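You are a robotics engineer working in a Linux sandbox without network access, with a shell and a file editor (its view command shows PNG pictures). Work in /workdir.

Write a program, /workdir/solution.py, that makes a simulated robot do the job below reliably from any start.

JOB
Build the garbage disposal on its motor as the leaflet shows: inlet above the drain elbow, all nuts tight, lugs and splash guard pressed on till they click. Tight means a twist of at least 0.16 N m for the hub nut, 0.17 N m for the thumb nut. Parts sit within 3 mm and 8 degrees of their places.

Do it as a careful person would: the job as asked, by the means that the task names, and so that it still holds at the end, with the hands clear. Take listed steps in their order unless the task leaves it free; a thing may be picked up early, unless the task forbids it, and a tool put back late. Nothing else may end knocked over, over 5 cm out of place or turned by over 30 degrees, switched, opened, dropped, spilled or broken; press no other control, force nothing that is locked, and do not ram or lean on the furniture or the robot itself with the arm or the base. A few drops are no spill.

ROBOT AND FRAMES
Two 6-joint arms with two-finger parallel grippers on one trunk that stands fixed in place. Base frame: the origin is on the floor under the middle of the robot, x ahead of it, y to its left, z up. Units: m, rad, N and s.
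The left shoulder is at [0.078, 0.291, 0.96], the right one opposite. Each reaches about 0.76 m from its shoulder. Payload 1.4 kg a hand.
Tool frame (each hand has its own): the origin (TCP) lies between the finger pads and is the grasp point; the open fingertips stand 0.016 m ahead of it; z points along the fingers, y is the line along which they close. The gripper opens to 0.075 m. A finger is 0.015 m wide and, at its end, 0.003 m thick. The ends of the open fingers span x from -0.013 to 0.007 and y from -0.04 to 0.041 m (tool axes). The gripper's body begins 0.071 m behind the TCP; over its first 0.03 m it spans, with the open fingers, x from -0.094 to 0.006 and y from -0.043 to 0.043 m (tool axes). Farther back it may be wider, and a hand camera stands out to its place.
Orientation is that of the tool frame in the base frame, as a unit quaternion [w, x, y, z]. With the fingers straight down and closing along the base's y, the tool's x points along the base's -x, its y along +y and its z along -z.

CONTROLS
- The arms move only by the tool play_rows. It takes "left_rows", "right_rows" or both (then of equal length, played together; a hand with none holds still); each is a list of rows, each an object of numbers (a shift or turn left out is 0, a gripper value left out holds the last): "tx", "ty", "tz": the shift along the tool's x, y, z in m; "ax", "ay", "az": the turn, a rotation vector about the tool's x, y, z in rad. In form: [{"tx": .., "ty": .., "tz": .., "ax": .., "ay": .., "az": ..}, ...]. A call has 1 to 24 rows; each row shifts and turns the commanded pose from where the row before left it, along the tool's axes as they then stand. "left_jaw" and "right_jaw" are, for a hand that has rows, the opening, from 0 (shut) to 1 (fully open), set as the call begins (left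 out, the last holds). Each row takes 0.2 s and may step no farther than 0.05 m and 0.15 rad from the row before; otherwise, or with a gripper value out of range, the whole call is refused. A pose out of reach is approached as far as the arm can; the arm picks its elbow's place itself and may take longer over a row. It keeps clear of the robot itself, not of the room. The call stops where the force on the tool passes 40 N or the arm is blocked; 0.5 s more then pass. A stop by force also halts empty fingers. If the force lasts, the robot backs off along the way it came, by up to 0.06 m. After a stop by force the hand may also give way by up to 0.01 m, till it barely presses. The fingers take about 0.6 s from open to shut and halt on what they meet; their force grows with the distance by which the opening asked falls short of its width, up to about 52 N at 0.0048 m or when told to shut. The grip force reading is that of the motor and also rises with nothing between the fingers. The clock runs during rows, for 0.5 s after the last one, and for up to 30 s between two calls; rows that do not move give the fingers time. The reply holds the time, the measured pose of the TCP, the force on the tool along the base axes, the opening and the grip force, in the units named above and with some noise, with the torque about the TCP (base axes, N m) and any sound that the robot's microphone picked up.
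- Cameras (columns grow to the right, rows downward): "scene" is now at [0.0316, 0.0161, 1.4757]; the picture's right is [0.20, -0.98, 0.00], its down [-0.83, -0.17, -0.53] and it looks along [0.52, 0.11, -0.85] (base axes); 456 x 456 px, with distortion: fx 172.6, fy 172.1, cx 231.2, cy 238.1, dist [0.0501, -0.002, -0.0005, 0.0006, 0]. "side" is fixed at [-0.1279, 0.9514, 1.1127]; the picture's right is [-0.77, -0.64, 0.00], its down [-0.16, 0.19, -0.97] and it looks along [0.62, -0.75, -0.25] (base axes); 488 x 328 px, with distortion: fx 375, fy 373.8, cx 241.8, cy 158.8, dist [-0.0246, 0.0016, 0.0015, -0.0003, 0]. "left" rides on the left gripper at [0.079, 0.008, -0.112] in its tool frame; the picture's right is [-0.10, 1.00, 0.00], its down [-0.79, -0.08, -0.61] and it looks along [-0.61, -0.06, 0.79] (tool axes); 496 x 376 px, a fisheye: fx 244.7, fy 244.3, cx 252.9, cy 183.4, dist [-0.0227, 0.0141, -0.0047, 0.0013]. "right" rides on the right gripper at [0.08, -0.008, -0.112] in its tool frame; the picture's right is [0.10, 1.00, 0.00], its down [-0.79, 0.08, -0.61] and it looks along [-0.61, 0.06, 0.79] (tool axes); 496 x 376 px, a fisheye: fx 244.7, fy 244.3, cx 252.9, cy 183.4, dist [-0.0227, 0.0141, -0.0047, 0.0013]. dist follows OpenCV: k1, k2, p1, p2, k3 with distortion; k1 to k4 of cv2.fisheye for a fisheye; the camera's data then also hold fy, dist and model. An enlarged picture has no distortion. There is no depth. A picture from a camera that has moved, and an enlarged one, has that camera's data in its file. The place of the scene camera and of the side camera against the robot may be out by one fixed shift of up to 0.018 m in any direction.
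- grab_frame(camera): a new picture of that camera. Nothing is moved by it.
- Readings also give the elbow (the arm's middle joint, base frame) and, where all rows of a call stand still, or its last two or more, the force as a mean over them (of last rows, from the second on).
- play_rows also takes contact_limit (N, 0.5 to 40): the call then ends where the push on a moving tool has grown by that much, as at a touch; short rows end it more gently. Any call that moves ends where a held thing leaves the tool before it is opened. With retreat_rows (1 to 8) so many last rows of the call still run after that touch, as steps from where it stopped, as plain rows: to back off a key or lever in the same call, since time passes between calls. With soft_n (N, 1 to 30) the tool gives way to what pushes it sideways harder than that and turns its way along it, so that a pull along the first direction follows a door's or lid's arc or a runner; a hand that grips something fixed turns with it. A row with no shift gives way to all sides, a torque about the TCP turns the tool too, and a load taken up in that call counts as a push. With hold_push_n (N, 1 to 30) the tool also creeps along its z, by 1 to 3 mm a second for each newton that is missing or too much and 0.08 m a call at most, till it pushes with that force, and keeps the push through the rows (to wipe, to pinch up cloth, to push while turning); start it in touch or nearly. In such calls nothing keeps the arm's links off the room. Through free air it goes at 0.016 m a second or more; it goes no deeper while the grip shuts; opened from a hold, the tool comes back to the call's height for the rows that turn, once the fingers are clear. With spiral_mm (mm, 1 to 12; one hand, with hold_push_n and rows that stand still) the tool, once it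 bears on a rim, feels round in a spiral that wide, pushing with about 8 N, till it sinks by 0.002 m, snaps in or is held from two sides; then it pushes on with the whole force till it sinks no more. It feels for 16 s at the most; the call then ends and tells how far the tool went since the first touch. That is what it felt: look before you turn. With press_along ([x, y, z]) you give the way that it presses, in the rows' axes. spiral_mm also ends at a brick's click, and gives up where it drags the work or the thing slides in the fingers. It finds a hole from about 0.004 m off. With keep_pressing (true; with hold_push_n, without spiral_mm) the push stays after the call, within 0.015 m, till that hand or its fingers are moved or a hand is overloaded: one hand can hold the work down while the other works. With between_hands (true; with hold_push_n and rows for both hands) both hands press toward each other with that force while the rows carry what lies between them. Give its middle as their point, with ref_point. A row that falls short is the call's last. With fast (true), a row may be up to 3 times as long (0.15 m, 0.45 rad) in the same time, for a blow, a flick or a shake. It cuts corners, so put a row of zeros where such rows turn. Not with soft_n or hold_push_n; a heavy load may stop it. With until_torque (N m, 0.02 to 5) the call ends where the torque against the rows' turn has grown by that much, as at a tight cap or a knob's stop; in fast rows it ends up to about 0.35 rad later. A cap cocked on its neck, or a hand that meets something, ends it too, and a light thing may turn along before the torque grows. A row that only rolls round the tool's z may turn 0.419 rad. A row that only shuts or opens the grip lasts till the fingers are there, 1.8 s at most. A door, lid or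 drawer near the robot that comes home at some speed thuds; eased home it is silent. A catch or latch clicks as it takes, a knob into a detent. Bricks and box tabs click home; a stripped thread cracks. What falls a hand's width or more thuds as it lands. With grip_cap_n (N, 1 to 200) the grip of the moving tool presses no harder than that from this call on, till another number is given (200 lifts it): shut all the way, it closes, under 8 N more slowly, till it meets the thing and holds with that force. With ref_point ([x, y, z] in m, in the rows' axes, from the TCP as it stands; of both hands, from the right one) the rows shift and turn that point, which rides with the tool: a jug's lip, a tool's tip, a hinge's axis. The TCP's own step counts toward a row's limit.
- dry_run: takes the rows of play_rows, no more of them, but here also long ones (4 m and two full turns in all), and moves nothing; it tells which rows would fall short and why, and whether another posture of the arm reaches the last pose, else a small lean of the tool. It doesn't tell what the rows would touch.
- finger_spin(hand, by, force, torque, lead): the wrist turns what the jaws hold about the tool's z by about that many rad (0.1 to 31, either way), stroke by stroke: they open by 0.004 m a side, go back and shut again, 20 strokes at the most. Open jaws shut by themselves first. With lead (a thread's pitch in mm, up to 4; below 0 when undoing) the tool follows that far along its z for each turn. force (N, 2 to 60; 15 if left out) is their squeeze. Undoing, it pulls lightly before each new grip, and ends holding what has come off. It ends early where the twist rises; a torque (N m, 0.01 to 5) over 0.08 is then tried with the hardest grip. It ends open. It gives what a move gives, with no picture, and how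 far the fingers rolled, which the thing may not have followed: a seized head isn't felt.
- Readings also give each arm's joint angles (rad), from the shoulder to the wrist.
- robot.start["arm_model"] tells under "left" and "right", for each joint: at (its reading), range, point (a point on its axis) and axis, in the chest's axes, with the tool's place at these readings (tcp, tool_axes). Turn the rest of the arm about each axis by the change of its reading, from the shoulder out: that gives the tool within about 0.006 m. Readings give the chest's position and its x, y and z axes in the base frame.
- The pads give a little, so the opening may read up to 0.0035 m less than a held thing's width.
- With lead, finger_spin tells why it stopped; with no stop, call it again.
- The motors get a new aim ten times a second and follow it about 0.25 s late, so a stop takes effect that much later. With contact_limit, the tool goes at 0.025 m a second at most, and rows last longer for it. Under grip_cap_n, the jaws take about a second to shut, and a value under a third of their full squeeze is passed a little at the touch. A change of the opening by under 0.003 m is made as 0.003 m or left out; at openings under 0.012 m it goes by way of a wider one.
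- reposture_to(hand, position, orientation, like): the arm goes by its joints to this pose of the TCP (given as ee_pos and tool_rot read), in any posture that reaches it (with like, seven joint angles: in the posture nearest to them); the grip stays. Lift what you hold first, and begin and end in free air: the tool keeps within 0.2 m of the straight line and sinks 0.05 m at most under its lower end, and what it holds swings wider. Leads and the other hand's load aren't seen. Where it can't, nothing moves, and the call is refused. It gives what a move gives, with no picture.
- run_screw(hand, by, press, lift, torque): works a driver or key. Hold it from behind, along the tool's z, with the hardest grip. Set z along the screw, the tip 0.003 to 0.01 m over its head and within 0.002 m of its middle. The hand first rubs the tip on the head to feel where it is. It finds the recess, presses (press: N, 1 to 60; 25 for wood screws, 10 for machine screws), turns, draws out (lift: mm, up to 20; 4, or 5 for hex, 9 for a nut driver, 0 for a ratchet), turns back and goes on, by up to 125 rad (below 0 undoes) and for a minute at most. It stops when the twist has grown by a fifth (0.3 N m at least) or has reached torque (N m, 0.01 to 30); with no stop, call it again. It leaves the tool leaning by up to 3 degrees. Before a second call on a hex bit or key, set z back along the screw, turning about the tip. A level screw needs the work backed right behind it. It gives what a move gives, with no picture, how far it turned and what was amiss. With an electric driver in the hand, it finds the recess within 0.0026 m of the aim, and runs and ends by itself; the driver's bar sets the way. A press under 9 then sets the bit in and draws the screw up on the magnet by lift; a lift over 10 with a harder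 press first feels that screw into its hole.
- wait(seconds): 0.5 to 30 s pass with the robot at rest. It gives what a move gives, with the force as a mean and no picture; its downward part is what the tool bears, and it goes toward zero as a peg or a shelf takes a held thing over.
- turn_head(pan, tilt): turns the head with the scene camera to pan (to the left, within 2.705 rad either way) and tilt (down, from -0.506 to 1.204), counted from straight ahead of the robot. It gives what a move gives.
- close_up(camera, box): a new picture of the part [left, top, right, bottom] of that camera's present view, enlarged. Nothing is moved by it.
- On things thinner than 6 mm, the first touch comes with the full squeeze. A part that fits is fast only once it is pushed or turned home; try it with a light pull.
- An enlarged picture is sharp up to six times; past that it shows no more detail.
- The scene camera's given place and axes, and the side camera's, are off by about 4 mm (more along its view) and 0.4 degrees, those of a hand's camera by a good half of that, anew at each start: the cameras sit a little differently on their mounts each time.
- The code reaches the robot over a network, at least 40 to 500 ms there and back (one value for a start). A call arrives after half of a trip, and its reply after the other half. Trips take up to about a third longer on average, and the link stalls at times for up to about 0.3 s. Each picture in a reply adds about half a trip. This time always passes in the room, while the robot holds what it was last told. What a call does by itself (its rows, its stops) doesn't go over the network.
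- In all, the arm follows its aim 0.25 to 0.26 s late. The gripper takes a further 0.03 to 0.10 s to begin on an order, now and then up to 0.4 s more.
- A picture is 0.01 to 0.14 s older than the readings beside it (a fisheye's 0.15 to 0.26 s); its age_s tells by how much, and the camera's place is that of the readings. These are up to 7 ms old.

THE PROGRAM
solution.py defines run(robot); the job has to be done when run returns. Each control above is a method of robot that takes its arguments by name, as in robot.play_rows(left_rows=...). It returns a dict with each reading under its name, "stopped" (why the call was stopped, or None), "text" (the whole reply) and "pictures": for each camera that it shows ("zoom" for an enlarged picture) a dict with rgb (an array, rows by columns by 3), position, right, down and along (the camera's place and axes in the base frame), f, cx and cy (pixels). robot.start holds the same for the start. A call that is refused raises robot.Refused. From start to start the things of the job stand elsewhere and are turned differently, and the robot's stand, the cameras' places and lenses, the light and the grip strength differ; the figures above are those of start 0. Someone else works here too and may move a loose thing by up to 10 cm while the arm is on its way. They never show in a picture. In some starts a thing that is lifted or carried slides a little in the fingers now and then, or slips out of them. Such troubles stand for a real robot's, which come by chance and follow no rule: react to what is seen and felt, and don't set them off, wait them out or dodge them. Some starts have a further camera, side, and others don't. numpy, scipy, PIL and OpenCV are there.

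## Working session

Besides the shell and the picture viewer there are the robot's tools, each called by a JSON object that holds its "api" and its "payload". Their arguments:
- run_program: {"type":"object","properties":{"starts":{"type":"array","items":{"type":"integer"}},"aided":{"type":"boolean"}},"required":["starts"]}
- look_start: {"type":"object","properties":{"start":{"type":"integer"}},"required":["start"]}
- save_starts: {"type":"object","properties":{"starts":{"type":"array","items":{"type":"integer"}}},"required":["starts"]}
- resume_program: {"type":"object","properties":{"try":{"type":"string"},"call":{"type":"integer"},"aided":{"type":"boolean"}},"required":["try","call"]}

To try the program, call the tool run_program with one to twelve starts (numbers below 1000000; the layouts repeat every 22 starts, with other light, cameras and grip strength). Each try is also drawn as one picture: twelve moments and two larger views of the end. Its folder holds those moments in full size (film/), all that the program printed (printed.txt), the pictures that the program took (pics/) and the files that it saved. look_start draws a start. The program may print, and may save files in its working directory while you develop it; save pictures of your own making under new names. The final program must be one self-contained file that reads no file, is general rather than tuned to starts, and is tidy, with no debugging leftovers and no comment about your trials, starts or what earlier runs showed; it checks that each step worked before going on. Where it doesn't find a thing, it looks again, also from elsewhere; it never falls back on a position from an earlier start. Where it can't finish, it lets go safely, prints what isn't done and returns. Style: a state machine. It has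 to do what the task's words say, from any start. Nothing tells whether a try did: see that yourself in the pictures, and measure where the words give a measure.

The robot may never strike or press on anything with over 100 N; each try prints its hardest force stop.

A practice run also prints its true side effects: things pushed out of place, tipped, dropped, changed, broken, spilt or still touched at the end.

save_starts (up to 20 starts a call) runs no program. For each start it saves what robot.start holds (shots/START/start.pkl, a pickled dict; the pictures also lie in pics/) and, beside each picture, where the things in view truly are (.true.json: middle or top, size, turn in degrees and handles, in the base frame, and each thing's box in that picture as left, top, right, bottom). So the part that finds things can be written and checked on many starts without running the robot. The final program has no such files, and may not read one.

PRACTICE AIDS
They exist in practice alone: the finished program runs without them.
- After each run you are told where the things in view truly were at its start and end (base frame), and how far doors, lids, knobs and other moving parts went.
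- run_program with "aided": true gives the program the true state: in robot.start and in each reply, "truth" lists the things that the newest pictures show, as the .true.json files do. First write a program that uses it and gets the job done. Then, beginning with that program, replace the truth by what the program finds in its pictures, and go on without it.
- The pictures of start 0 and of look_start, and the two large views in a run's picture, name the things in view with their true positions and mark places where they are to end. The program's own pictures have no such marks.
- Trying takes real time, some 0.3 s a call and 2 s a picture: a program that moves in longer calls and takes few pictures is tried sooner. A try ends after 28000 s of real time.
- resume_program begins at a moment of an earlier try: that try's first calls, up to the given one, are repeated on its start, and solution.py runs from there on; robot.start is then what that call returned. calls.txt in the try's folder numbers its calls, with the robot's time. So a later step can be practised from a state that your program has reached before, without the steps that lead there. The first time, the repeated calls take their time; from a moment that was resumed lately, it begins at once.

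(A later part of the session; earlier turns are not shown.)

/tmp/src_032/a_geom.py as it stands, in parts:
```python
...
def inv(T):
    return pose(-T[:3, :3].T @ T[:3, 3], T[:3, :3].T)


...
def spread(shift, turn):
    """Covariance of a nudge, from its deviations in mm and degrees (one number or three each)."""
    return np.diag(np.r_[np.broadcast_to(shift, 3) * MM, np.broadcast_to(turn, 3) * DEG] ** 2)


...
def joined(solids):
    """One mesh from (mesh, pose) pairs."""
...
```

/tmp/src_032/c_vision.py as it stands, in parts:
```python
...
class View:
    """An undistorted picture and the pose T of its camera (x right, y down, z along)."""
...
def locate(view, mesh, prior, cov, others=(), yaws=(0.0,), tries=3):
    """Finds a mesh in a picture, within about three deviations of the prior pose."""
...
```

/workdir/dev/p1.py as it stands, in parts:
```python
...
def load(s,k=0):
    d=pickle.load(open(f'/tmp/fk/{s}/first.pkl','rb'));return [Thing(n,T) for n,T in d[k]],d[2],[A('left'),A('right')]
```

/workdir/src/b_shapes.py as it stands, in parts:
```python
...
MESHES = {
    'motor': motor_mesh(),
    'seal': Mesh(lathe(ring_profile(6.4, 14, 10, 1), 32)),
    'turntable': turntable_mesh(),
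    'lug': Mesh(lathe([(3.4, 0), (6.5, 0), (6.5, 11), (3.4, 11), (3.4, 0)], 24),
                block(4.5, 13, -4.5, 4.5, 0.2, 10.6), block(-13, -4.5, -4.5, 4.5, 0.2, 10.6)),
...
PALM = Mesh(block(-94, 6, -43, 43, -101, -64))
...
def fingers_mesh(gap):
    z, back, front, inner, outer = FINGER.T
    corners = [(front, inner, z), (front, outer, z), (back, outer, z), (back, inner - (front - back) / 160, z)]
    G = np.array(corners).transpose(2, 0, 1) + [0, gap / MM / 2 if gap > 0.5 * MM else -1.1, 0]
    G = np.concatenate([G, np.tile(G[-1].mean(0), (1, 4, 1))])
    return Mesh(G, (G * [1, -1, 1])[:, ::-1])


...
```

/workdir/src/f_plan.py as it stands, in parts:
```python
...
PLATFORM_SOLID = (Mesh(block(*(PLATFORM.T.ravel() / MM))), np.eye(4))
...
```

```bash
cd /workdir && cat src/b_shapes.py; cat m.sh; ls runs/041_start10/ov | head -80
```

```text
# ---------------------------------------------------------------- the shapes of the parts (mm, standing on z = 0)

STUD_RADIUS = 94.0
STUD_ANGLES = (60, 180, 300)
PIN_RADIUS = 33.0
BEND = np.arange(0, 91, 15) * DEG
ELBOW = tube([(55, 106), (78, 106), *zip(83 + 21 * np.sin(BEND), 85 + 21 * np.cos(BEND)), (104, 80), (104, 48)], 17.8)
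INLET = turned(lathe([(7.5, 40), (7.5, 75), (9.75, 75), (9.75, 81.6), (0, 81.6)], 20), 90, 1) + [0, 0, 41]
PIPES = {'motor': Mesh(ELBOW), 'hopper': Mesh(INLET)}


def ring_profile(inner, outer, height, chamfer):
    return [(inner, 0), (outer - chamfer, 0), (outer, chamfer), (outer, height - chamfer),
            (outer - chamfer, height), (inner, height), (inner, 0)]


def motor_mesh():
    ear = [(0, 129), (11, 129), (11, 140), (9, 140), (9, 149), (2.8, 149), (2.8, 164.4), (2.2, 165), (0, 165)]
    return Mesh(lathe([(63, 2), (63, 112), (68, 112), (68, 140), (55.9, 140), (55.9, 127), (0, 127)], 64),
                lathe([(6, 127), (6, 151), (5, 152), (4, 152), (4, 161), (3, 162), (0, 162)], 20),
                *[turned(lathe(ear, 20, (STUD_RADIUS, 0, 0)), a) for a in STUD_ANGLES],
                *[turned(block(62, 91, -10.4, 10.4, 129, 139.8), a) for a in STUD_ANGLES],
                ELBOW)


def turntable_mesh():
    pin = [(3, 4), (3, 13.2), (2.2, 14), (0, 14)]
    return Mesh(lathe([(49.5, 0), (50, 0.5), (50, 3.5), (49.5, 4), (13, 4), (13, 15), (12, 16), (6.4, 16), (6.4, 0)]),
                *[lathe(pin, 16, (k * PIN_RADIUS, 0, 0)) for k in (1, -1)],
                *[turned(lathe([(2.35, 4.2), (0, 4.2)], 12, (0, 41, 0)), a + 20 * k)
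                  for a in (0, 180) for k in range(-2, 3)])


def hopper_mesh():
    wall = [(68, 0), (68, 5.8), (59.7, 5.8), (59.7, 26.5), (43.7, 58.2), (49, 58.2), (49, 62), (43.5, 62),
            (43.5, 84), (40, 84), (40, 62), (52, 20)]
    eye = [(3.65, 0), (12, 0), (12, 6), (3.65, 6), (3.65, 0)]
    return Mesh(lathe(wall), INLET,
                *[turned(lathe(eye, 24, (STUD_RADIUS, 0, 0)), a) for a in STUD_ANGLES],
                *[turned(block(62, 88, -10, 10, 0, 5.8), a) for a in STUD_ANGLES])


def thumb_nut_mesh():
    knob = [(8.5, 15), (12.5, 15), (12.5, 27), (11.5, 28), (3.4, 28), (3.4, 15)]
    return Mesh(lathe(knob, 48, shape=np.tile([1, 1, 0.92, 0.92], 12)), lathe([(0, 0), (8.5, 0), (8.5, 15)], 24))


MESHES = {
    'motor': motor_mesh(),
    'seal': Mesh(lathe(ring_profile(6.4, 14, 10, 1), 32)),
    'turntable': turntable_mesh(),
    'lug': Mesh(lathe([(3.4, 0), (6.5, 0), (6.5, 11), (3.4, 11), (3.4, 0)], 24),
                block(4.5, 13, -4.5, 4.5, 0.2, 10.6), block(-13, -4.5, -4.5, 4.5, 0.2, 10.6)),
    'hub nut': Mesh(lathe([(4.3, 0), (13, 0), (13, 12), (12, 13), (4.3, 13), (4.3, 0)], 6)),
    'grind ring': Mesh(lathe([(51.4, 0), (55.3, 0), (55.3, 30.8), (54.1, 32), (51.4, 32), (51.4, 0)], 64)),
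    'gasket': Mesh(lathe(ring_profile(56, 67, 9, 1), 64)),
    'hopper': hopper_mesh(),
    'thumb nut': thumb_nut_mesh(),
    'mounting ring': Mesh(lathe(ring_profile(44.3, 58, 4.2, 0.5), 64),
                          *[turned(block(55.8, 62.4, -12, 12, 0.5, 16), a) for a in (0, 120, 240)]),
    'splash guard': Mesh(lathe([(48.7, 0), (50, 1.3), (50, 18), (48, 20), (38, 20), (36, 18), (36, 3), (10.6, 2)])),
    'stopper': Mesh(lathe([(0, 0.3), (35, 0.3), (35, 8), (34, 9), (0, 9)]),
                    lathe([(5.8, 9), (5.8, 18.5), (11, 18.5), (11, 28), (9, 30), (0, 30)], 32)),
    'leaflet': Mesh(turned(block(0, 1, -210, 210, 0, 300), 30, 1) + [0, 0, 3]),
}

# A finger, from its base to its tip: z, then x of the back and the front, then y of the inner and the outer face.
FINGER = np.array([[-63, -62, 7.3, 3.9, 23.1], [-51.3, -62, 7.2, 3.2, 23.1], [-45.8, -62, 7.2, 2.8, 20.8],
                   [-34.3, -45.4, 7.1, 2.1, 16.1], [-12.9, -27.1, 7.0, 0.8, 7.3], [13.9, -5.0, 6.9, 0.0, 2.6]])
PALM = Mesh(block(-94, 6, -43, 43, -101, -64))
HAND_CAMERA = Mesh(block(0, 105, -30, 30, -140, -95))


def rod(start, end, radius):
    """A (mesh, pose) pair: a rod with rounded ends."""
    way, r = end - start, radius / MM
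    length = norm(way) / MM
    R = rot(2, bearing(way)) @ rot(1, np.arctan2(norm(way[:2]), way[2]))
    return Mesh(lathe([(0, -r), (r, -r / 2), (r, length + r / 2), (0, length + r)], 8)), pose(start, R)


def fingers_mesh(gap):
    z, back, front, inner, outer = FINGER.T
    corners = [(front, inner, z), (front, outer, z), (back, outer, z), (back, inner - (front - back) / 160, z)]
    G = np.array(corners).transpose(2, 0, 1) + [0, gap / MM / 2 if gap > 0.5 * MM else -1.1, 0]
    G = np.concatenate([G, np.tile(G[-1].mean(0), (1, 4, 1))])
    return Mesh(G, (G * [1, -1, 1])[:, ::-1])


# ---------------------------------------------------------------- how the parts are handled

def tool_axes(yaw, tilt=0.0):
    """Fingers down, closing on a level line; their back faces the heading yaw, and the tips lean that way by tilt."""
    return rot(2, yaw) @ rot(1, -tilt) @ FINGERS_DOWN


class Grip:
    """A pose T of the TCP in a part's frame, with the pads round the point at (mm) and the tips at the height floor.
    They have to rise by over to be clear of the part."""

    def __init__(self, at, yaw, tilt, floor, depth, width, over=0, squeeze=200.0):
        R = tool_axes(yaw, tilt)
        pad = R @ [1 - 0.18 * depth, 0, 16 - 0.5 * depth]
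        lowest = min((R @ [x, 0, 16])[2] for x in (-5, 7))
        self.T = pose(np.array([at[0] - pad[0], at[1] - pad[1], floor - lowest]) * MM, R)
        self.tilt, self.width, self.floor, self.over = tilt, width * MM, floor * MM, over * MM
        self.squeeze, self.blame = squeeze, 0.0


def grips(floor, depth, width, radius=0.0, every=15, first=0):
    """Grips across a part's middle or, with a radius, on its wall."""
    return [Grip(radius * heading(a), a + turn, tilt * DEG, floor, depth, width)
            for a in np.arange(first, 360, every) * DEG
            for turn in ((np.pi / 2, -np.pi / 2) if radius else (0,))
            for tilt in (-12, 0, 8, 15, 22, 30, 38, 44, 50)]


def round_about(radius, *tube_sizes):
    return [(*(radius * heading(a * DEG))[:2], *tube_sizes) for a in STUD_ANGLES]


class Kind:
    """A sort of part. Its bulk is upright tubes (x, y, inner and outer radius, bottom, top; mm), and it looks the
    same after a turn by period (0: after any turn)."""

    def __init__(self, name, period, tubes, holds=(), squeeze=200.0):
        self.name, self.mesh, self.period = name, MESHES[name], period * DEG
        self.grips = holds
        self.tubes = np.array(tubes, float) * MM
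        self.radius = (norm(self.tubes[:, :2]) + self.tubes[:, 3]).max()
        self.height, self.foot = self.tubes[:, 5].max(), self.tubes[0, 3]
        for grip in holds:
            grip.over, grip.squeeze = self.height - grip.floor, squeeze
        around = np.array([heading(a) for a in np.arange(0, 360, 20) * DEG])
        self.points = np.concatenate([around * t[3] + (t[0], t[1], z) for t in self.tubes for z in t[4:]])


KINDS = {k.name: k for k in (
    Kind('motor', 360, [(0, 0, 0, 68, 0, 127), (0, 0, 56, 68, 127, 140), (0, 0, 0, 6, 127, 162),
                        (80, 0, 0, 18, 88, 124), (104, 0, 0, 18, 48, 120), *round_about(75, 0, 11, 129, 140),
                        *round_about(STUD_RADIUS, 0, 11, 129, 149), *round_about(STUD_RADIUS, 0, 3, 149, 165)]),
    Kind('seal', 0, [(0, 0, 6, 14, 0, 10)], grips(2.5, 7, 28), squeeze=3.5),
    Kind('turntable', 180, [(0, 0, 6, 50, 0, 4), (0, 0, 6, 13, 4, 16), (33, 0, 0, 3, 4, 14), (-33, 0, 0, 3, 4, 14)],
         grips(6.5, 9, 26)),
    Kind('lug', 180, [(x, 0, 0, r, 0, 11) for x, r in ((0, 6.5), (9, 5), (-9, 5))],
         grips(2.5, 8, 13, every=180) + grips(2.5, 8, 26, every=180, first=90)),
    Kind('hub nut', 60, [(0, 0, 0, 13, 0, 13)], grips(4, 12, 23, every=60, first=30)),
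    Kind('grind ring', 0, [(0, 0, 51, 55.5, 0, 32)], grips(19, 13, 4, 53.4)),
    Kind('gasket', 0, [(0, 0, 56, 67, 0, 9)], grips(3, 6, 11, 61.5), squeeze=25.0),
    Kind('hopper', 360, [(0, 0, 0, 68, 0, 6), (0, 0, 0, 60, 6, 34), (0, 0, 0, 53, 34, 48), (0, 0, 40, 49, 48, 62),
                         (0, 0, 40, 43.5, 62, 84), (72, 0, 0, 11, 31, 51), *round_about(75, 0, 10, 0, 6),
                         *round_about(STUD_RADIUS, 0, 12, 0, 6)], grips(68, 16, 3.5, 41.75)),
    Kind('thumb nut', 30, [(0, 0, 0, 8.5, 0, 15), (0, 0, 0, 12.5, 15, 28)], grips(15, 14, 24.5)),
    Kind('mounting ring', 120, [(0, 0, 44, 58, 0, 4.2)]
         + [(*(rot(2, a * DEG) @ (59, y, 0))[:2], 0, 5, 0, 16) for a in (0, 120, 240) for y in (-8, 0, 8)],
         grips(6, 10, 6.6, 59.1, every=120)),
    Kind('splash guard', 0, [(0, 0, 36, 50, 0, 20), (0, 0, 10, 36, 0, 3)], grips(7, 12, 14, 43), squeeze=30.0),
    Kind('stopper', 0, [(0, 0, 0, 35, 0, 9), (0, 0, 0, 11, 9, 30)], grips(16, 13, 22)),
    Kind('leaflet', 360, [(40 + 0.58 * z, y, 0, 45, 0, z + 53) for z in range(0, 265, 53) for y in range(-175, 176, 50)]),
)}
TOW_GRIPS = {
    'motor': [Grip(88 * heading(a * DEG), a * DEG + np.pi, tilt * DEG, 126, 14, 21, 39)
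              for a in STUD_ANGLES for tilt in (10, 20, 30, 38)]
    + [Grip(STUD_RADIUS * heading(a * DEG), (a + b) * DEG + np.pi, tilt * DEG, 141, 8, 18, 24)
       for a in STUD_ANGLES for b in (-65, -45, -25, 25, 45, 65) for tilt in (20, 32, 44)],
    'hopper': [Grip(STUD_RADIUS * heading(a * DEG) - 6 * heading((a + b) * DEG), (a + b) * DEG + np.pi, tilt * DEG,
                    -1, 5, 24, 12, 11.0)
               for a in STUD_ANGLES for b in range(-60, 61, 20) for tilt in (30, 38, 44, 50)]}


class Thing:
    """A thing in the room with its pose T. Once it is fitted on another one, it moves with that."""

    def __init__(self, name, T):
        self.name, self.on, self.local = name, None, T
        self.squash, self.headings, self.eyes, self.stuck = 1.0, np.zeros(3), [], False

    @property
    def T(self):
        return self.on.T @ self.local if self.on else self.local

    @T.setter
    def T(self, T):
        self.local = inv(self.on.T) @ T if self.on else T

    def fit_on(self, carrier):
        T = self.T
        self.on = carrier
        self.T = T

    @property
    def at(self):
        return self.T[:3, 3]

    @property
    def kind(self):
        return KINDS[self.name]

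    @property
    def doubtful(self):
        """Whether it needs another look to tell where the pipe of the motor or the hopper is."""
        return self.name in PIPES and self.headings[0] - self.headings[1:].max() < 30 and len(self.eyes) < 4

    @property
    def loose(self):
        return bool(self.kind.grips) and not self.on

    @property
    def mesh(self):
        return self.kind.mesh if self.squash == 1 else joined([(self.kind.mesh, np.diag([1, self.squash, 1, 1]))])

    @property
    def solid(self):
        return self.kind.mesh, self.T
#!/bin/bash
# m.sh COLS SIZE RUN:CALL ... -> view/a.jpg
cd /workdir; python3 - "$@" <<'P'
import sys,glob,cv2,numpy as np
c,S=int(sys.argv[1]),int(sys.argv[2]);ims=[];run=None
for a in sys.argv[3:]:
    if ':' in a: run,a=a.split(':')
    r,s=run.split('_')
    for f in sorted(glob.glob(f'runs/{r}_start{s}/ov/{int(a):04d}_*.jpg')):
        im=cv2.imread(f);k=S/max(im.shape[:2]);im=cv2.resize(im,None,fx=k,fy=k,interpolation=cv2.INTER_AREA if k<1 else cv2.INTER_CUBIC)
        o=np.zeros((S,S,3),np.uint8);o[:im.shape[0],:im.shape[1]]=im[:S,:S];cv2.putText(o,s+' '+f.split('/')[-1][:-4],(3,15),0,.5,(0,255,255),1);ims.append(o)
ims+=[0*ims[0]]*(-len(ims)%c)
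cv2.imwrite('view/a.jpg',np.vstack([np.hstack(ims[i:i+c]) for i in range(0,len(ims),c)]))
P
0013_survey.jpg
0013_survey.pkl
0025_survey.jpg
0025_survey.pkl
0043_sightmotor.jpg
0043_sightmotor.pkl
0046_sighthopper.jpg
0046_sighthopper.pkl
0050_sightthumbnut.jpg
0050_sightthumbnut.pkl
0055_holdthumbnut.jpg
0055_holdthumbnut.pkl
0062_sightthumbnut.jpg
0062_sightthumbnut.pkl
0067_holdthumbnut.jpg
0067_holdthumbnut.pkl
0074_sightthumbnut.jpg
0074_sightthumbnut.pkl
0079_holdthumbnut.jpg
0079_holdthumbnut.pkl
0086_sightlug.jpg
0086_sightlug.pkl
0091_holdlug.jpg
0091_holdlug.pkl
0098_sightlug.jpg
0098_sightlug.pkl
0103_holdlug.jpg
0103_holdlug.pkl
0110_sighthubnut.jpg
0110_sighthubnut.pkl
0115_holdhubnut.jpg
0115_holdhubnut.pkl
0122_sightseal.jpg
0122_sightseal.pkl
0127_holdseal.jpg
0127_holdseal.pkl
0134_sightstopper.jpg
0134_sightstopper.pkl
0139_holdstopper.jpg
0139_holdstopper.pkl
```

```bash
cd /workdir && ./m.sh 3 420 041_10:122 127 041_13:114 && grep -h "hold seal\|sight seal" runs/039_*/log.txt runs/041_*/log.txt runs/035_*/log.txt | head -60
```

```text
99 169 sight seal 0.611 738 [0.0 0.1 0.9 | 0.1 0.0 -0.5]
104 178 hold seal 0.582 637 2 [-0.1 0.1 0.4 | -0.2 0.3 -0.5]
107 182 hold seal 0.593 637 2 [0.1 0.0 -0.1 | -0.2 0.1 -0.1]
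119 194 hold seal 0.608 639 1 [0.0 0.0 -0.2 | 0.0 -0.2 -0.2]
222 356 sight seal 0.768 687 [0.5 1.1 -0.1 | -0.0 0.3 -1.7]
230 371 hold seal 0.651 584 1 [-1.2 0.6 1.3 | -2.2 0.2 -2.0]
233 376 hold seal 0.664 578 1 [-0.0 -0.0 0.1 | -1.8 0.0 -2.0]
245 391 hold seal 0.639 583 1 [0.1 -0.0 -0.2 | -2.1 -0.0 -2.2]
250 400 hold seal 0.606 582 1 [-0.2 0.9 0.4 | -3.1 2.4 -1.9]
262 414 hold seal 0.6 599 2 [-0.1 0.0 0.2 | -2.2 -0.1 -2.0]
268 425 hold seal 0.69 575 1 [0.5 0.2 -0.8 | -2.1 3.7 -0.6]
282 441 hold seal 0.723 568 1 [-0.0 -0.0 0.1 | -1.5 -0.1 -1.3]
287 450 hold seal 0.726 575 1 [0.3 -0.4 -0.2 | -0.3 4.4 0.5]
301 466 hold seal 0.788 570 1 [1.3 0.5 -1.6 | -0.8 1.7 -0.3]
306 476 hold seal 0.857 434 1 [-1.0 0.1 1.3 | -1.1 0.5 -0.6]
312 482 hold seal 0.858 442 1 [0.2 -0.6 -0.2 | -0.2 0.2 -0.3]
317 491 hold seal 0.848 447 1 [0.0 0.6 -0.2 | -2.5 1.1 -1.6]
321 496 hold seal 0.871 453 1 [-0.1 0.0 0.2 | -1.9 -0.1 -1.2]
327 506 sight seal 0.785 679 [-1.0 -1.5 0.5 | -0.2 0.2 -2.8]
343 524 sight seal 0.704 742 [0.2 0.3 1.5 | 0.0 0.0 -0.8]
348 534 hold seal 0.543 620 2 [2.6 0.2 -4.1 | -0.0 1.2 -1.0]
351 539 hold seal 0.538 623 2 [-0.1 -0.0 0.3 | -0.3 0.1 -0.9]
365 556 hold seal 0.597 593 2 [-0.1 -0.0 0.1 | -0.4 9.0 -1.1]
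80 137 sight seal 0.63 749 [-0.8 0.3 1.4 | 0.2 0.1 0.5]
85 146 hold seal 0.584 671 2 [-1.1 -0.1 1.8 | -0.4 -0.6 -0.4]
88 151 hold seal 0.595 671 2 [0.0 0.0 -0.1 | -0.2 -0.0 -0.3]
96 159 hold seal 0.59 672 2 [-0.1 -0.0 0.2 | -0.0 0.0 0.1]
128 198 sight seal 0.709 741 [-0.3 0.2 1.4 | 0.1 -0.0 0.5]
133 208 hold seal 0.638 645 1 [-1.6 0.1 1.9 | 0.4 -0.5 -0.0]
136 212 hold seal 0.559 646 2 [0.0 0.0 -0.1 | -0.0 -0.1 -0.1]
144 222 hold seal 0.528 645 2 [-0.0 -0.0 0.1 | 0.0 0.0 0.0]
117 231 sight seal 0.727 684 [1.3 3.5 0.5 | 0.2 -0.1 -0.1]
122 242 hold seal 0.742 621 1 [-3.5 -0.1 0.7 | 2.6 -0.4 1.6]
122 186 sight seal 0.687 742 [-0.3 0.7 1.1 | 0.0 0.1 0.1]
127 195 hold seal 0.556 620 2 [2.5 0.3 -3.7 | -0.0 1.5 -1.3]
109 213 sight seal 0.683 742 [-0.0 -0.0 0.4 | 0.0 -0.2 -0.5]
114 223 hold seal 0.482 609 2 [2.1 0.2 -3.5 | 0.4 1.2 -1.2]
108 206 sight seal 0.677 750 [0.1 -0.0 1.4 | 0.0 -0.1 0.2]
113 216 hold seal 0.668 678 1 [-1.2 0.0 1.3 | -0.7 -0.3 0.2]
78 130 sight seal 0.78 690 [0.2 -0.7 4.3 | 0.1 -0.5 -1.1]
83 139 hold seal 0.584 574 2 [1.2 0.4 -1.7 | -1.8 0.3 -3.9]
86 144 hold seal 0.608 591 1 [2.2 0.1 -3.5 | 0.1 0.7 0.7]
98 158 hold seal 0.563 574 2 [-2.2 -0.1 3.5 | -0.9 -0.6 -2.3]
108 169 hold seal 0.558 558 2 [-0.3 -0.1 0.6 | -1.5 -0.2 -2.0]
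113 179 hold seal 0.444 550 2 [1.0 1.8 -3.0 | -0.7 4.9 1.8]
119 185 hold seal 0.58 554 2 [-0.4 0.0 2.8 | -3.6 3.8 -2.2]
127 194 hold seal 0.623 567 1 [-0.1 0.1 0.8 | -1.9 1.0 -0.8]
106 166 sight seal 0.644 756 [0.1 -0.3 1.0 | 0.1 -0.2 -0.8]
111 175 hold seal 0.679 680 1 [-0.4 -0.1 0.6 | 0.0 -0.3 -0.2]
114 180 hold seal 0.703 664 1 [0.3 0.0 -0.6 | 0.2 0.2 -0.3]
124 190 hold seal 0.702 667 1 [0.0 0.0 -0.0 | -0.0 -0.0 -0.0]
93 178 sight seal 0.665 739 [-0.6 0.9 1.7 | 0.2 0.2 -0.3]
98 188 hold seal 0.587 596 2 [0.8 0.1 -1.4 | 0.3 0.4 -0.6]
101 193 hold seal 0.503 605 2 [1.1 0.2 -1.8 | -0.4 1.1 -1.4]
111 206 hold seal 0.53 594 2 [0.6 -0.0 -0.8 | 0.0 0.4 -0.7]
125 223 hold seal 0.494 595 2 [-0.2 -0.1 0.4 | 0.0 -0.1 -0.4]
129 230 hold seal 0.565 582 2 [0.3 0.1 -0.5 | -0.0 2.4 0.9]
141 244 hold seal 0.535 590 2 [-1.8 -0.2 2.6 | 0.2 1.1 -1.8]
153 259 hold seal 0.546 574 2 [0.0 -0.0 -0.1 | -0.2 0.1 -2.7]
158 268 hold seal 0.376 603 2 [3.8 0.4 -6.3 | 0.2 0.7 -5.5]
```

View /workdir/view/a.jpg

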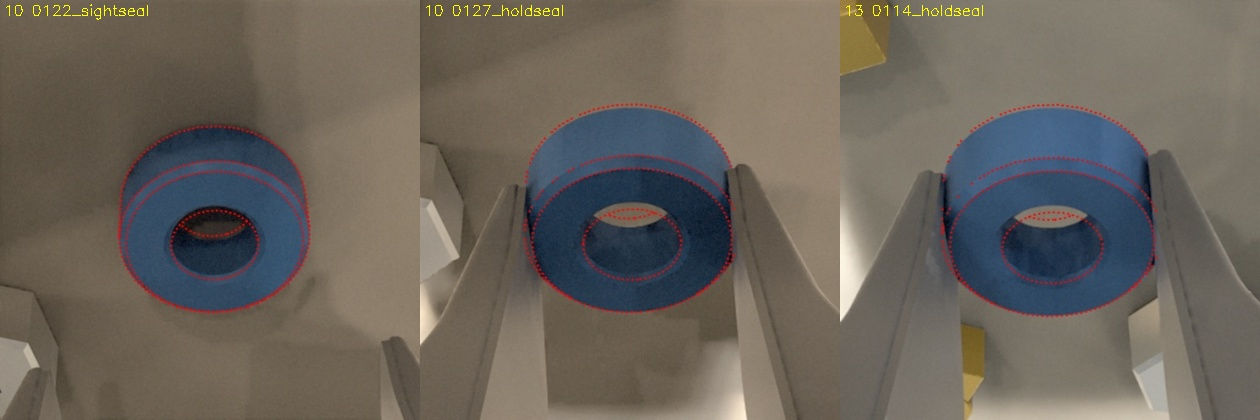

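```bash
cd /workdir && cat dev/harness.py | head -120; cat dev/p1.py; sed -n 1,287p src/c_vision.py | grep -n "^def \|^class "
```

```text
# ================================================================ development harness
import pickle, json, os, sys, time, glob, traceback
np.set_printoptions(precision=2, suppress=True, linewidth=200)
CFG = json.load(open('/workdir/dev/cfg.json'))
LOG = open('log.txt', 'w', buffering=1)
CLOCK = {'t': 0.0, 'n': 0, 'real': time.time(), 'truth': None}
def _fmt(x):
    if isinstance(x, np.ndarray) and x.shape == (6,): return '[' + ' '.join('%.1f' % v for v in x[:3] * 1e3) + ' | ' + ' '.join('%.1f' % v for v in x[3:] / DEG) + ']'
    if isinstance(x, np.ndarray) and x.shape == (4, 4): return '(%.1f %.1f %.1f y%.0f l%.1f)' % (*(x[:3, 3] * 1e3), yaw_of(x) / DEG, lean_of(x) / DEG)
    if isinstance(x, np.ndarray) and x.ndim == 1 and len(x) <= 3: return '[' + ' '.join('%.1f' % v for v in x * 1e3) + ']'
    if isinstance(x, tuple): return ' '.join(map(_fmt, x))
    if isinstance(x, (float, np.floating)): return '%.3g' % x
    return str(x)
def note(*a): print('%d %.0f' % (CLOCK['n'], CLOCK['t']), *map(_fmt, a), file=LOG)
def shot(view, items, tag, others=()):
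    if CFG.get('fake'): return
    im = (255 * (view.rgb[..., ::-1] / 255.) ** .6).astype(np.uint8)
    for n, (m, T) in enumerate(items):
        try: X = outline(view, m, T, [it for j, it in enumerate(items) if j != n] + list(others), 250)[0]
        except Exception: continue
        for u in view.project(apply(T, X)):
            cv2.circle(im, (int(round(u[0] * 16)), int(round(u[1] * 16))), 11, [(0, 0, 255), (0, 200, 0), (255, 255, 0), (255, 0, 255)][n % 4], -1, cv2.LINE_AA, 4)
    os.makedirs('ov', exist_ok=True)
    cv2.imwrite('ov/%04d_%s.jpg' % (CLOCK['n'], tag.replace(' ', '')), im)
    if CFG.get('keep'): pickle.dump(dict(rgb=view.rgb, T=view.T, f=view.f, c=view.c, items=[T for m, T in items], tag=tag, truth=CLOCK['truth'], others=[(next((k for k, v in MESHES.items() if v is m), 'palm' if m is PALM else 'platform' if m is PLATFORM_SOLID[0] else float(2 * (m.ends[0, 0, 1] - .0039))), T) for m, T in others]), open('ov/%04d_%s.pkl' % (CLOCK['n'], tag.replace(' ', '')), 'wb'))
class Spy:
    def __init__(s, robot): s.robot = robot; s.start = robot.start; s.Refused = robot.Refused; CLOCK['t'] = robot.start['t']; CLOCK['truth'] = robot.start.get('truth'); s.calls = open('spy.txt', 'w', buffering=1)
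    def __getattr__(s, name):
        def call(**kw):
            r = getattr(s.robot, name)(**kw); CLOCK['n'] += 1; CLOCK['t'] = r.get('t', CLOCK['t'])
            if r.get('truth'): CLOCK['truth'] = r['truth']
            print(CLOCK['n'], name, {k: (len(v) if k.endswith('rows') else v) for k, v in kw.items()}, '\n   ', r['text'].replace('\n', '; '), file=s.calls)
            if r.get('stopped'): note('STOPPED', r['stopped'][:160])
            return r
        return call
KIND = {'disposal motor': 'motor', 'shaft seal': 'seal', 'chamber gasket': 'gasket', 'disposal hopper': 'hopper', 'disposal stopper': 'stopper', 'swivel lug': 'lug'}
def tkind(t): return KIND.get(t['name'], t['name'])
def tpose(t):
    k = tkind(t); y = np.radians(t['yaw']); o = np.array({'motor': (11, 0), 'hopper': (-13.5, 0), 'mounting ring': (0, -2.5)}.get(k, (0, 0)) + (0,)) * MM
    c = np.array(t['centre']) - rot(2, y) @ o
    return flat(c[0], c[1], t['foot_top_z'][0], y + (30 * DEG if k == 'mounting ring' else 0))
def truth_of(name): return [(t['centre'], t['foot_top_z'], t['yaw'], t['tilt']) for t in CLOCK['truth'] or [] if tkind(t) == name]
class _P(pickle.Pickler):
    def persistent_id(s, o):
        if isinstance(o, Spy): return ('robot',)
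        if isinstance(o, type) and o.__module__ == Arm.__module__: return ('cls', o.__name__)
        if isinstance(o, Kind): return ('kind', o.name)
def checkpoint(job, state):
    note('==', state.__name__, job.seat and job.seat.name, 'real %.0f cpu %.0f' % (time.time() - CLOCK['real'], time.process_time()))
    if CFG.get('fake'): return
    os.makedirs('ck', exist_ok=True)
    tr, job.trouble = job.trouble, job.trouble and (str(job.trouble), job.trouble.thing)
    with open('ck/%04d_%s.pkl' % (CLOCK['n'], state.__name__), 'wb') as f: _P(f).dump((job, state.__name__))
    job.trouble = tr
def restore(spy, src, n):
    CLOCK['n'] = n
    class U(pickle.Unpickler):
        def persistent_load(s, k): return spy if k[0] == 'robot' else KINDS[k[1]] if k[0] == 'kind' else globals()[k[1]]
    job, state = U(open(sorted(glob.glob('/workdir/runs/%s/ck/%04d_%s.pkl' % (src, n, CFG.get('state', '*'))), key=os.path.getmtime)[0], 'rb')).load()
    job.trouble = job.trouble and Setback(*job.trouble)
    return job, state
def run(robot):
    spy = Spy(robot)
    if CFG.get('resume'): job, state = restore(spy, *CFG['resume'])
    else: job, state = Job(spy), 'start'
    if 'hook' in globals(): state = hook(job, state) or state
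    job.run(getattr(job, state))
import os,glob
os.environ['OMP_NUM_THREADS']=os.environ['OPENBLAS_NUM_THREADS']='1'
for _f in sorted(glob.glob('/workdir/src/*.py')): exec(compile(open(_f).read(),_f,'exec'))
note=shot=lambda *a,**k:None
import pickle,sys
class A(Arm):
    def __init__(s,name):
        s.name,s.side=name,SIDES[name];s.base=arm_base(s.side);s.trusted=True
        s.model=Calibration(s.side,pose((.29,.157*s.side,1.027),FINGERS_DOWN))
def load(s,k=0):
    d=pickle.load(open(f'/tmp/fk/{s}/first.pkl','rb'));return [Thing(n,T) for n,T in d[k]],d[2],[A('left'),A('right')]
5:class View:
49:def camera_pose(picture):
55:def lens_pixels(picture, P):
73:def box_round(picture, P, radius):
84:def straightened(picture, f=300.0, size=(560, 440)):
92:def sharp_steps(lines):
102:def hidden(view, X, solids):
123:def outline(view, mesh, T, others=(), count=500):
142:def edge_normals(view, T, X, along):
149:def edge_jacobian(view, T, X, normal):
158:def edge_evidence(view, uv, normal, reach, blur):
179:def match(evidence, place, shift, width):
186:def edge_map(view, shrink):
208:def sweep(view, mesh, T, others, reach, shrink, best=2):
225:class Fit:
232:def refine(view, mesh, T, prior, cov, others=(), widths=(6, 3, 1.5)):
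254:def locate(view, mesh, prior, cov, others=(), yaws=(0.0,), tries=3):
```

```bash
cd /workdir && sed -n 1,50p src/c_vision.py && cat > dev/t_seal.py <<'P'
exec(open('/workdir/dev/p1.py').read())
import re
def mk(d):
    v=View(d['rgb'],d['T'],d['f'],*d['c'])
    oth=[((MESHES[k] if k in MESHES else PALM if k=='palm' else PLATFORM_SOLID[0]) if isinstance(k,str) else fingers_mesh(k),T) for k,T in d['others']]
    return v,oth
for f in sorted(glob.glob('/workdir/runs/0[34][59101]_*/ov/*holdseal.pkl'))[::3]:
    d=pickle.load(open(f,'rb'));v,oth=mk(d)
    gap=[k for k,T in d['others'] if not isinstance(k,str)]
    tool=[T for k,T in d['others'] if k=='palm'][0]
    T0=d['items'][0]
    out=[]
    for sy,sx in ((.88,1),(.92,1),(.96,1),(1,1),(.92,1.04),(.96,1.02)):
        m=joined([(MESHES['seal'],np.diag([sx,sy,1,1]))])
        axes=np.kron(np.eye(2),tool[:3,:3])
        fit=locate(v,m,T0,axes@spread((5,.6,5),(3,5,.1))@axes.T,oth)
        p=(inv(tool)@fit.T)[:3,3]*1e3
        out.append('%.2f(%.1f,%.1f)'%(fit.score,p[0],p[2]))
    print(f.split('/')[3],f.split('/')[-1][:4],'gap %.1f'%(gap[0]*1e3),*out)
P
python3 dev/t_seal.py
```

```text
# ---------------------------------------------------------------- pictures

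class View:
    """An undistorted picture and the pose T of its camera (x right, y down, z along)."""

    def __init__(self, rgb, T, f, cx, cy):
        self.rgb, self.T, self.f, self.c = rgb, T, f, np.array([cx, cy], float)
        self.log = np.log(rgb.astype(np.float32) + 14)
        self.cache = {}

    def project(self, X):
        P = apply(inv(self.T), X)
        return self.f * P[..., :2] / np.maximum(P[..., 2:], 1e-3) + self.c

    def rays(self, uv):
        d = (np.asarray(uv, float) - self.c) / self.f
        return np.concatenate([d, np.ones(d.shape[:-1] + (1,))], axis=-1) @ self.T[:3, :3].T

    def on_plane(self, uv, z):
        d = self.rays(uv)
        return self.T[:3, 3] + d * ((z - self.T[2, 3]) / d[..., 2:])

    def scale_at(self, X):
        """Pixels to the metre at a point."""
        return self.f / max(apply(inv(self.T), X)[2], 0.02)

    def inside(self, uv, margin=3):
        h, w = self.rgb.shape[:2]
        return (uv >= margin).all(-1) & (uv[..., 0] < w - margin) & (uv[..., 1] < h - margin)

    def smooth(self, blur):
        """The blurred log picture, and the grain of its edge response at each pixel."""
        if blur not in self.cache:
            img = cv2.GaussianBlur(self.log, (0, 0), blur)
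            step = max(1, int(round(blur)))
            response = sharp_steps(img[::3, ::step])
            level = img.mean(2)
            bins = np.clip((level - 2.6) / 0.3, 0, 9)
            sampled = bins[::3, ::step][:, 4:-4].astype(int)
            centres = [b for b in range(10) if (sampled == b).sum() > 150]
            grain = [np.percentile(response[sampled == b], 40) for b in centres]
            grain = np.interp(bins, np.array(centres) + 0.5, grain).astype(np.float32)
            self.cache[blur] = img, np.maximum(grain, 0.002)
        return self.cache[blur]


def camera_pose(picture):
    axes = np.array([picture['right'], picture['down'], picture['along']], float).T
035_start24 0083 gap 23.1 0.67(8.6,19.7) 0.73(7.3,22.0) 0.57(7.3,21.9) 0.49(7.2,21.9) 0.77(7.0,22.5) 0.58(7.1,22.3)
035_start24 0108 gap 23.1 0.62(8.3,20.2) 0.67(7.2,22.3) 0.52(7.0,22.6) 0.45(7.1,22.3) 0.69(6.9,22.7) 0.54(7.0,22.6)
035_start24 0127 gap 25.7 0.63(8.8,21.0) 0.58(9.3,19.4) 0.66(9.3,19.2) 0.77(8.7,20.4) 0.60(8.8,20.1) 0.66(9.2,19.5)
035_start28 0124 gap 25.2 0.55(6.6,12.8) 0.60(2.4,18.7) 0.64(0.0,22.3) 0.55(-3.9,27.7) 0.56(3.1,18.1) 0.69(-0.3,22.9)
035_start3 0111 gap 23.4 0.52(3.6,18.4) 0.61(1.2,21.9) 0.45(-0.5,24.5) 0.46(-5.0,30.7) 0.61(0.6,23.0) 0.48(-0.6,24.7)
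035_start3 0141 gap 23.4 0.58(3.1,19.3) 0.67(1.8,21.4) 0.47(1.1,22.4) 0.40(1.7,21.4) 0.67(1.0,22.6) 0.50(0.5,23.4)
035_start3 0172 gap 25.5 0.42(5.5,14.5) 0.45(4.3,17.3) 0.54(3.3,18.9) 0.64(2.2,20.6) 0.43(3.5,17.8) 0.51(2.7,19.9)
035_start3 0207 gap 24.1 0.61(3.4,20.5) 0.57(1.0,24.1) 0.45(-2.3,28.9) 0.44(-5.7,33.7) 0.64(0.5,25.0) 0.47(-2.5,29.2)
039_start25 0107 gap 24.9 0.42(3.7,15.2) 0.58(1.2,18.7) 0.50(-0.4,21.1) 0.45(-6.0,28.6) 0.48(0.9,19.2) 0.53(-1.1,22.1)
039_start29 0233 gap 24.1 0.62(7.6,20.9) 0.72(7.7,20.7) 0.73(6.5,22.6) 0.62(6.7,22.2) 0.71(7.1,21.6) 0.74(6.3,22.9)
039_start29 0262 gap 25.5 0.61(7.2,21.6) 0.60(8.0,20.2) 0.68(7.8,20.4) 0.78(7.1,21.7) 0.63(7.1,21.6) 0.68(7.6,20.8)
039_start29 0287 gap 25.5 0.70(8.6,20.0) 0.71(8.3,20.0) 0.74(8.4,19.9) 0.79(7.9,20.6) 0.72(7.9,20.6) 0.74(8.6,19.6)
039_start29 0312 gap 25.5 0.86(8.3,20.1) 0.81(8.7,19.7) 0.87(8.5,20.0) 0.92(8.2,20.3) 0.88(8.0,20.6) 0.87(8.4,20.2)
039_start29 0348 gap 24.4 0.51(6.8,12.3) 0.59(2.5,18.2) 0.67(0.6,21.0) 0.49(-1.6,24.0) 0.54(3.2,17.6) 0.69(0.2,21.6)
039_start33 0085 gap 25.6 0.53(5.0,14.5) 0.63(1.2,19.6) 0.53(-1.4,23.1) 0.45(-2.2,24.2) 0.54(1.4,19.7) 0.59(-1.3,23.2)
039_start61 0133 gap 25.5 0.57(5.1,14.3) 0.71(1.5,19.4) 0.56(-1.0,23.0) 0.51(-4.4,27.7) 0.61(1.3,19.9) 0.61(-1.0,23.1)
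041_start0 0122 gap 25.5 0.66(8.1,18.6) 0.78(7.9,18.8) 0.72(7.4,19.6) 0.64(7.5,19.4) 0.77(7.7,19.2) 0.72(7.3,19.8)
041_start4 0113 gap 26.2 0.51(7.3,10.4) 0.55(3.3,16.1) 0.69(0.2,20.4) 0.53(-2.7,24.5) 0.52(3.8,15.6) 0.65(-0.1,21.0)
```

```bash
cd /workdir && cat > dev/t_seal.py <<'P'
exec(open('/workdir/dev/p1.py').read())
import re
def mk(d):
    v=View(d['rgb'],d['T'],d['f'],*d['c'])
    oth=[((MESHES[k] if k in MESHES else PALM if k=='palm' else PLATFORM_SOLID[0]) if isinstance(k,str) else fingers_mesh(k),T) for k,T in d['others']]
    return v,oth
B=float(sys.argv[1])
for f in sorted(glob.glob('/workdir/runs/0[34][59101]_*/ov/*holdseal.pkl'))[::3]:
    d=pickle.load(open(f,'rb'));v,oth=mk(d)
    gap=[k for k,T in d['others'] if not isinstance(k,str)]
    tool=[T for k,T in d['others'] if k=='palm'][0]
    T0=d['items'][0]
    out=[]
    for sy in np.arange(.88,1.001,.015):
        m=joined([(MESHES['seal'],np.diag([1+B*(1-sy),sy,1,1]))])
        axes=np.kron(np.eye(2),tool[:3,:3])
        fit=locate(v,m,T0,axes@spread((5,.6,5),(3,5,.1))@axes.T,oth)
        p=(inv(tool)@fit.T)[:3,3]*1e3
        out.append((fit.score,sy,p[0],p[2]))
    print(f.split('/')[3],f.split('/')[-1][:4],'gap %.1f'%(gap[0]*1e3),*['%.2f'%o[0] for o in out],' best %.2f sy %.3f (%.1f %.1f)'%max(out),' w-gap %.1f'%(max(out)[1]*28-gap[0]*1e3))
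P
python3 dev/t_seal.py 0.5 > /tmp/o1 & python3 dev/t_seal.py 0.25 > /tmp/o2; wait; cat /tmp/o1; echo; cat /tmp/o2
```

```text
035_start24 0083 gap 23.1 0.64 0.71 0.78 0.75 0.68 0.59 0.55 0.53 0.49  best 0.78 sy 0.910 (7.4 21.9)  w-gap 2.4
035_start24 0108 gap 23.1 0.60 0.64 0.69 0.67 0.61 0.55 0.50 0.48 0.45  best 0.69 sy 0.910 (7.2 22.2)  w-gap 2.4
035_start24 0127 gap 25.7 0.64 0.65 0.61 0.60 0.62 0.66 0.70 0.76 0.77  best 0.77 sy 1.000 (8.7 20.4)  w-gap 2.3
035_start28 0124 gap 25.2 0.51 0.52 0.56 0.56 0.60 0.69 0.64 0.53 0.55  best 0.69 sy 0.955 (-0.0 22.5)  w-gap 1.5
035_start3 0111 gap 23.4 0.51 0.52 0.58 0.62 0.58 0.50 0.44 0.46 0.46  best 0.62 sy 0.925 (0.3 23.4)  w-gap 2.5
035_start3 0141 gap 23.4 0.55 0.58 0.65 0.68 0.63 0.54 0.46 0.43 0.40  best 0.68 sy 0.925 (0.9 22.7)  w-gap 2.5
035_start3 0172 gap 25.5 0.44 0.45 0.42 0.44 0.47 0.50 0.55 0.61 0.64  best 0.64 sy 1.000 (2.2 20.6)  w-gap 2.5
035_start3 0207 gap 24.1 0.53 0.55 0.64 0.62 0.54 0.48 0.50 0.49 0.44  best 0.64 sy 0.910 (1.1 24.2)  w-gap 1.4
039_start25 0107 gap 24.9 0.40 0.43 0.43 0.51 0.59 0.56 0.49 0.42 0.45  best 0.59 sy 0.940 (-0.3 20.9)  w-gap 1.4
039_start29 0233 gap 24.1 0.61 0.64 0.68 0.73 0.78 0.76 0.71 0.68 0.62  best 0.78 sy 0.940 (6.8 22.1)  w-gap 2.2
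039_start29 0262 gap 25.5 0.65 0.62 0.63 0.64 0.65 0.66 0.70 0.77 0.78  best 0.78 sy 1.000 (7.1 21.7)  w-gap 2.5
039_start29 0287 gap 25.5 0.70 0.71 0.70 0.75 0.74 0.74 0.76 0.77 0.79  best 0.79 sy 1.000 (7.9 20.6)  w-gap 2.5
039_start29 0312 gap 25.5 0.86 0.86 0.87 0.89 0.87 0.86 0.88 0.88 0.92  best 0.92 sy 1.000 (8.2 20.3)  w-gap 2.5
039_start29 0348 gap 24.4 0.42 0.42 0.52 0.55 0.62 0.69 0.66 0.56 0.49  best 0.69 sy 0.955 (0.4 21.4)  w-gap 2.3
039_start33 0085 gap 25.6 0.42 0.51 0.52 0.55 0.63 0.62 0.53 0.48 0.45  best 0.63 sy 0.940 (-0.3 21.9)  w-gap 0.7
039_start61 0133 gap 25.5 0.54 0.56 0.58 0.64 0.71 0.65 0.56 0.50 0.51  best 0.71 sy 0.940 (0.0 21.7)  w-gap 0.8
041_start0 0122 gap 25.5 0.67 0.67 0.73 0.78 0.78 0.73 0.70 0.67 0.64  best 0.78 sy 0.940 (7.2 19.9)  w-gap 0.8
041_start4 0113 gap 26.2 0.41 0.50 0.51 0.52 0.54 0.61 0.69 0.62 0.53  best 0.69 sy 0.970 (-0.6 21.7)  w-gap 1.0

035_start24 0083 gap 23.1 0.65 0.73 0.78 0.73 0.64 0.59 0.55 0.53 0.49  best 0.78 sy 0.910 (7.5 21.6)  w-gap 2.4
035_start24 0108 gap 23.1 0.60 0.66 0.70 0.67 0.60 0.54 0.49 0.48 0.45  best 0.70 sy 0.910 (7.4 22.0)  w-gap 2.4
035_start24 0127 gap 25.7 0.63 0.64 0.64 0.59 0.62 0.66 0.70 0.76 0.77  best 0.77 sy 1.000 (8.7 20.4)  w-gap 2.3
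035_start28 0124 gap 25.2 0.52 0.56 0.55 0.58 0.66 0.70 0.61 0.52 0.55  best 0.70 sy 0.955 (0.1 22.2)  w-gap 1.5
035_start3 0111 gap 23.4 0.53 0.55 0.61 0.62 0.56 0.49 0.43 0.46 0.46  best 0.62 sy 0.925 (0.7 22.8)  w-gap 2.5
035_start3 0141 gap 23.4 0.54 0.61 0.67 0.67 0.60 0.52 0.45 0.42 0.40  best 0.67 sy 0.925 (1.2 22.2)  w-gap 2.5
035_start3 0172 gap 25.5 0.42 0.43 0.43 0.45 0.48 0.51 0.56 0.62 0.64  best 0.64 sy 1.000 (2.2 20.6)  w-gap 2.5
035_start3 0207 gap 24.1 0.55 0.62 0.65 0.59 0.51 0.46 0.50 0.48 0.44  best 0.65 sy 0.910 (1.4 23.7)  w-gap 1.4
039_start25 0107 gap 24.9 0.41 0.42 0.47 0.56 0.59 0.54 0.48 0.42 0.45  best 0.59 sy 0.940 (-0.1 20.6)  w-gap 1.4
039_start29 0233 gap 24.1 0.62 0.65 0.69 0.75 0.78 0.76 0.70 0.68 0.62  best 0.78 sy 0.940 (6.9 21.9)  w-gap 2.2
039_start29 0262 gap 25.5 0.64 0.59 0.62 0.64 0.63 0.66 0.71 0.77 0.78  best 0.78 sy 1.000 (7.1 21.7)  w-gap 2.5
039_start29 0287 gap 25.5 0.70 0.69 0.72 0.74 0.72 0.74 0.76 0.78 0.79  best 0.79 sy 1.000 (7.9 20.6)  w-gap 2.5
039_start29 0312 gap 25.5 0.86 0.86 0.88 0.86 0.84 0.86 0.88 0.88 0.92  best 0.92 sy 1.000 (8.2 20.3)  w-gap 2.5
039_start29 0348 gap 24.4 0.43 0.51 0.53 0.57 0.66 0.70 0.64 0.55 0.49  best 0.70 sy 0.955 (0.6 21.1)  w-gap 2.3
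039_start33 0085 gap 25.6 0.50 0.52 0.55 0.60 0.65 0.59 0.51 0.47 0.45  best 0.65 sy 0.940 (-0.1 21.5)  w-gap 0.7
039_start61 0133 gap 25.5 0.56 0.57 0.61 0.69 0.70 0.62 0.55 0.50 0.51  best 0.70 sy 0.940 (0.2 21.3)  w-gap 0.8
041_start0 0122 gap 25.5 0.66 0.68 0.74 0.78 0.78 0.73 0.70 0.67 0.64  best 0.78 sy 0.925 (7.6 19.3)  w-gap 0.4
041_start4 0113 gap 26.2 0.49 0.51 0.52 0.53 0.57 0.66 0.69 0.60 0.53  best 0.69 sy 0.970 (-0.5 21.5)  w-gap 1.0
```

```bash
cd /workdir && cat /tmp/ed.py && grep -n "squash" src/*.py dev/*.py | grep -v t_seal
```

```text
def sub(f,a,b,n=1):
    f='/workdir/'+f;s=open(f).read(); assert s.count(a)>=1,(f,a); assert n==0 or s.count(a)==n,(f,a,s.count(a)); open(f,'w').write(s.replace(a,b))
def between(f,a,b,new):
    f='/workdir/'+f;s=open(f).read(); assert s.count(a)==1,(f,a,s.count(a)); i=s.index(a); j=s.index(b,i+1) if b else len(s); open(f,'w').write(s[:i]+new+s[j:])
src/b_shapes.py:178:        self.squash, self.headings, self.eyes, self.stuck = 1.0, np.zeros(3), [], False
src/b_shapes.py:212:        return self.kind.mesh if self.squash == 1 else joined([(self.kind.mesh, np.diag([1, self.squash, 1, 1]))])
src/e_arm.py:90:                    lost.T, lost.squash, self.held = self.load, 1.0, None
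src/h_skills.py:292:            thing.squash = (arm.gap + MM) / grip.width
src/h_skills.py:300:        thing.T, thing.squash, arm.held = arm.load, 1.0, None
src/i_job.py:108:        squashed by the grip may stop on the shaft's shoulder; it goes on once it is let go."""
```

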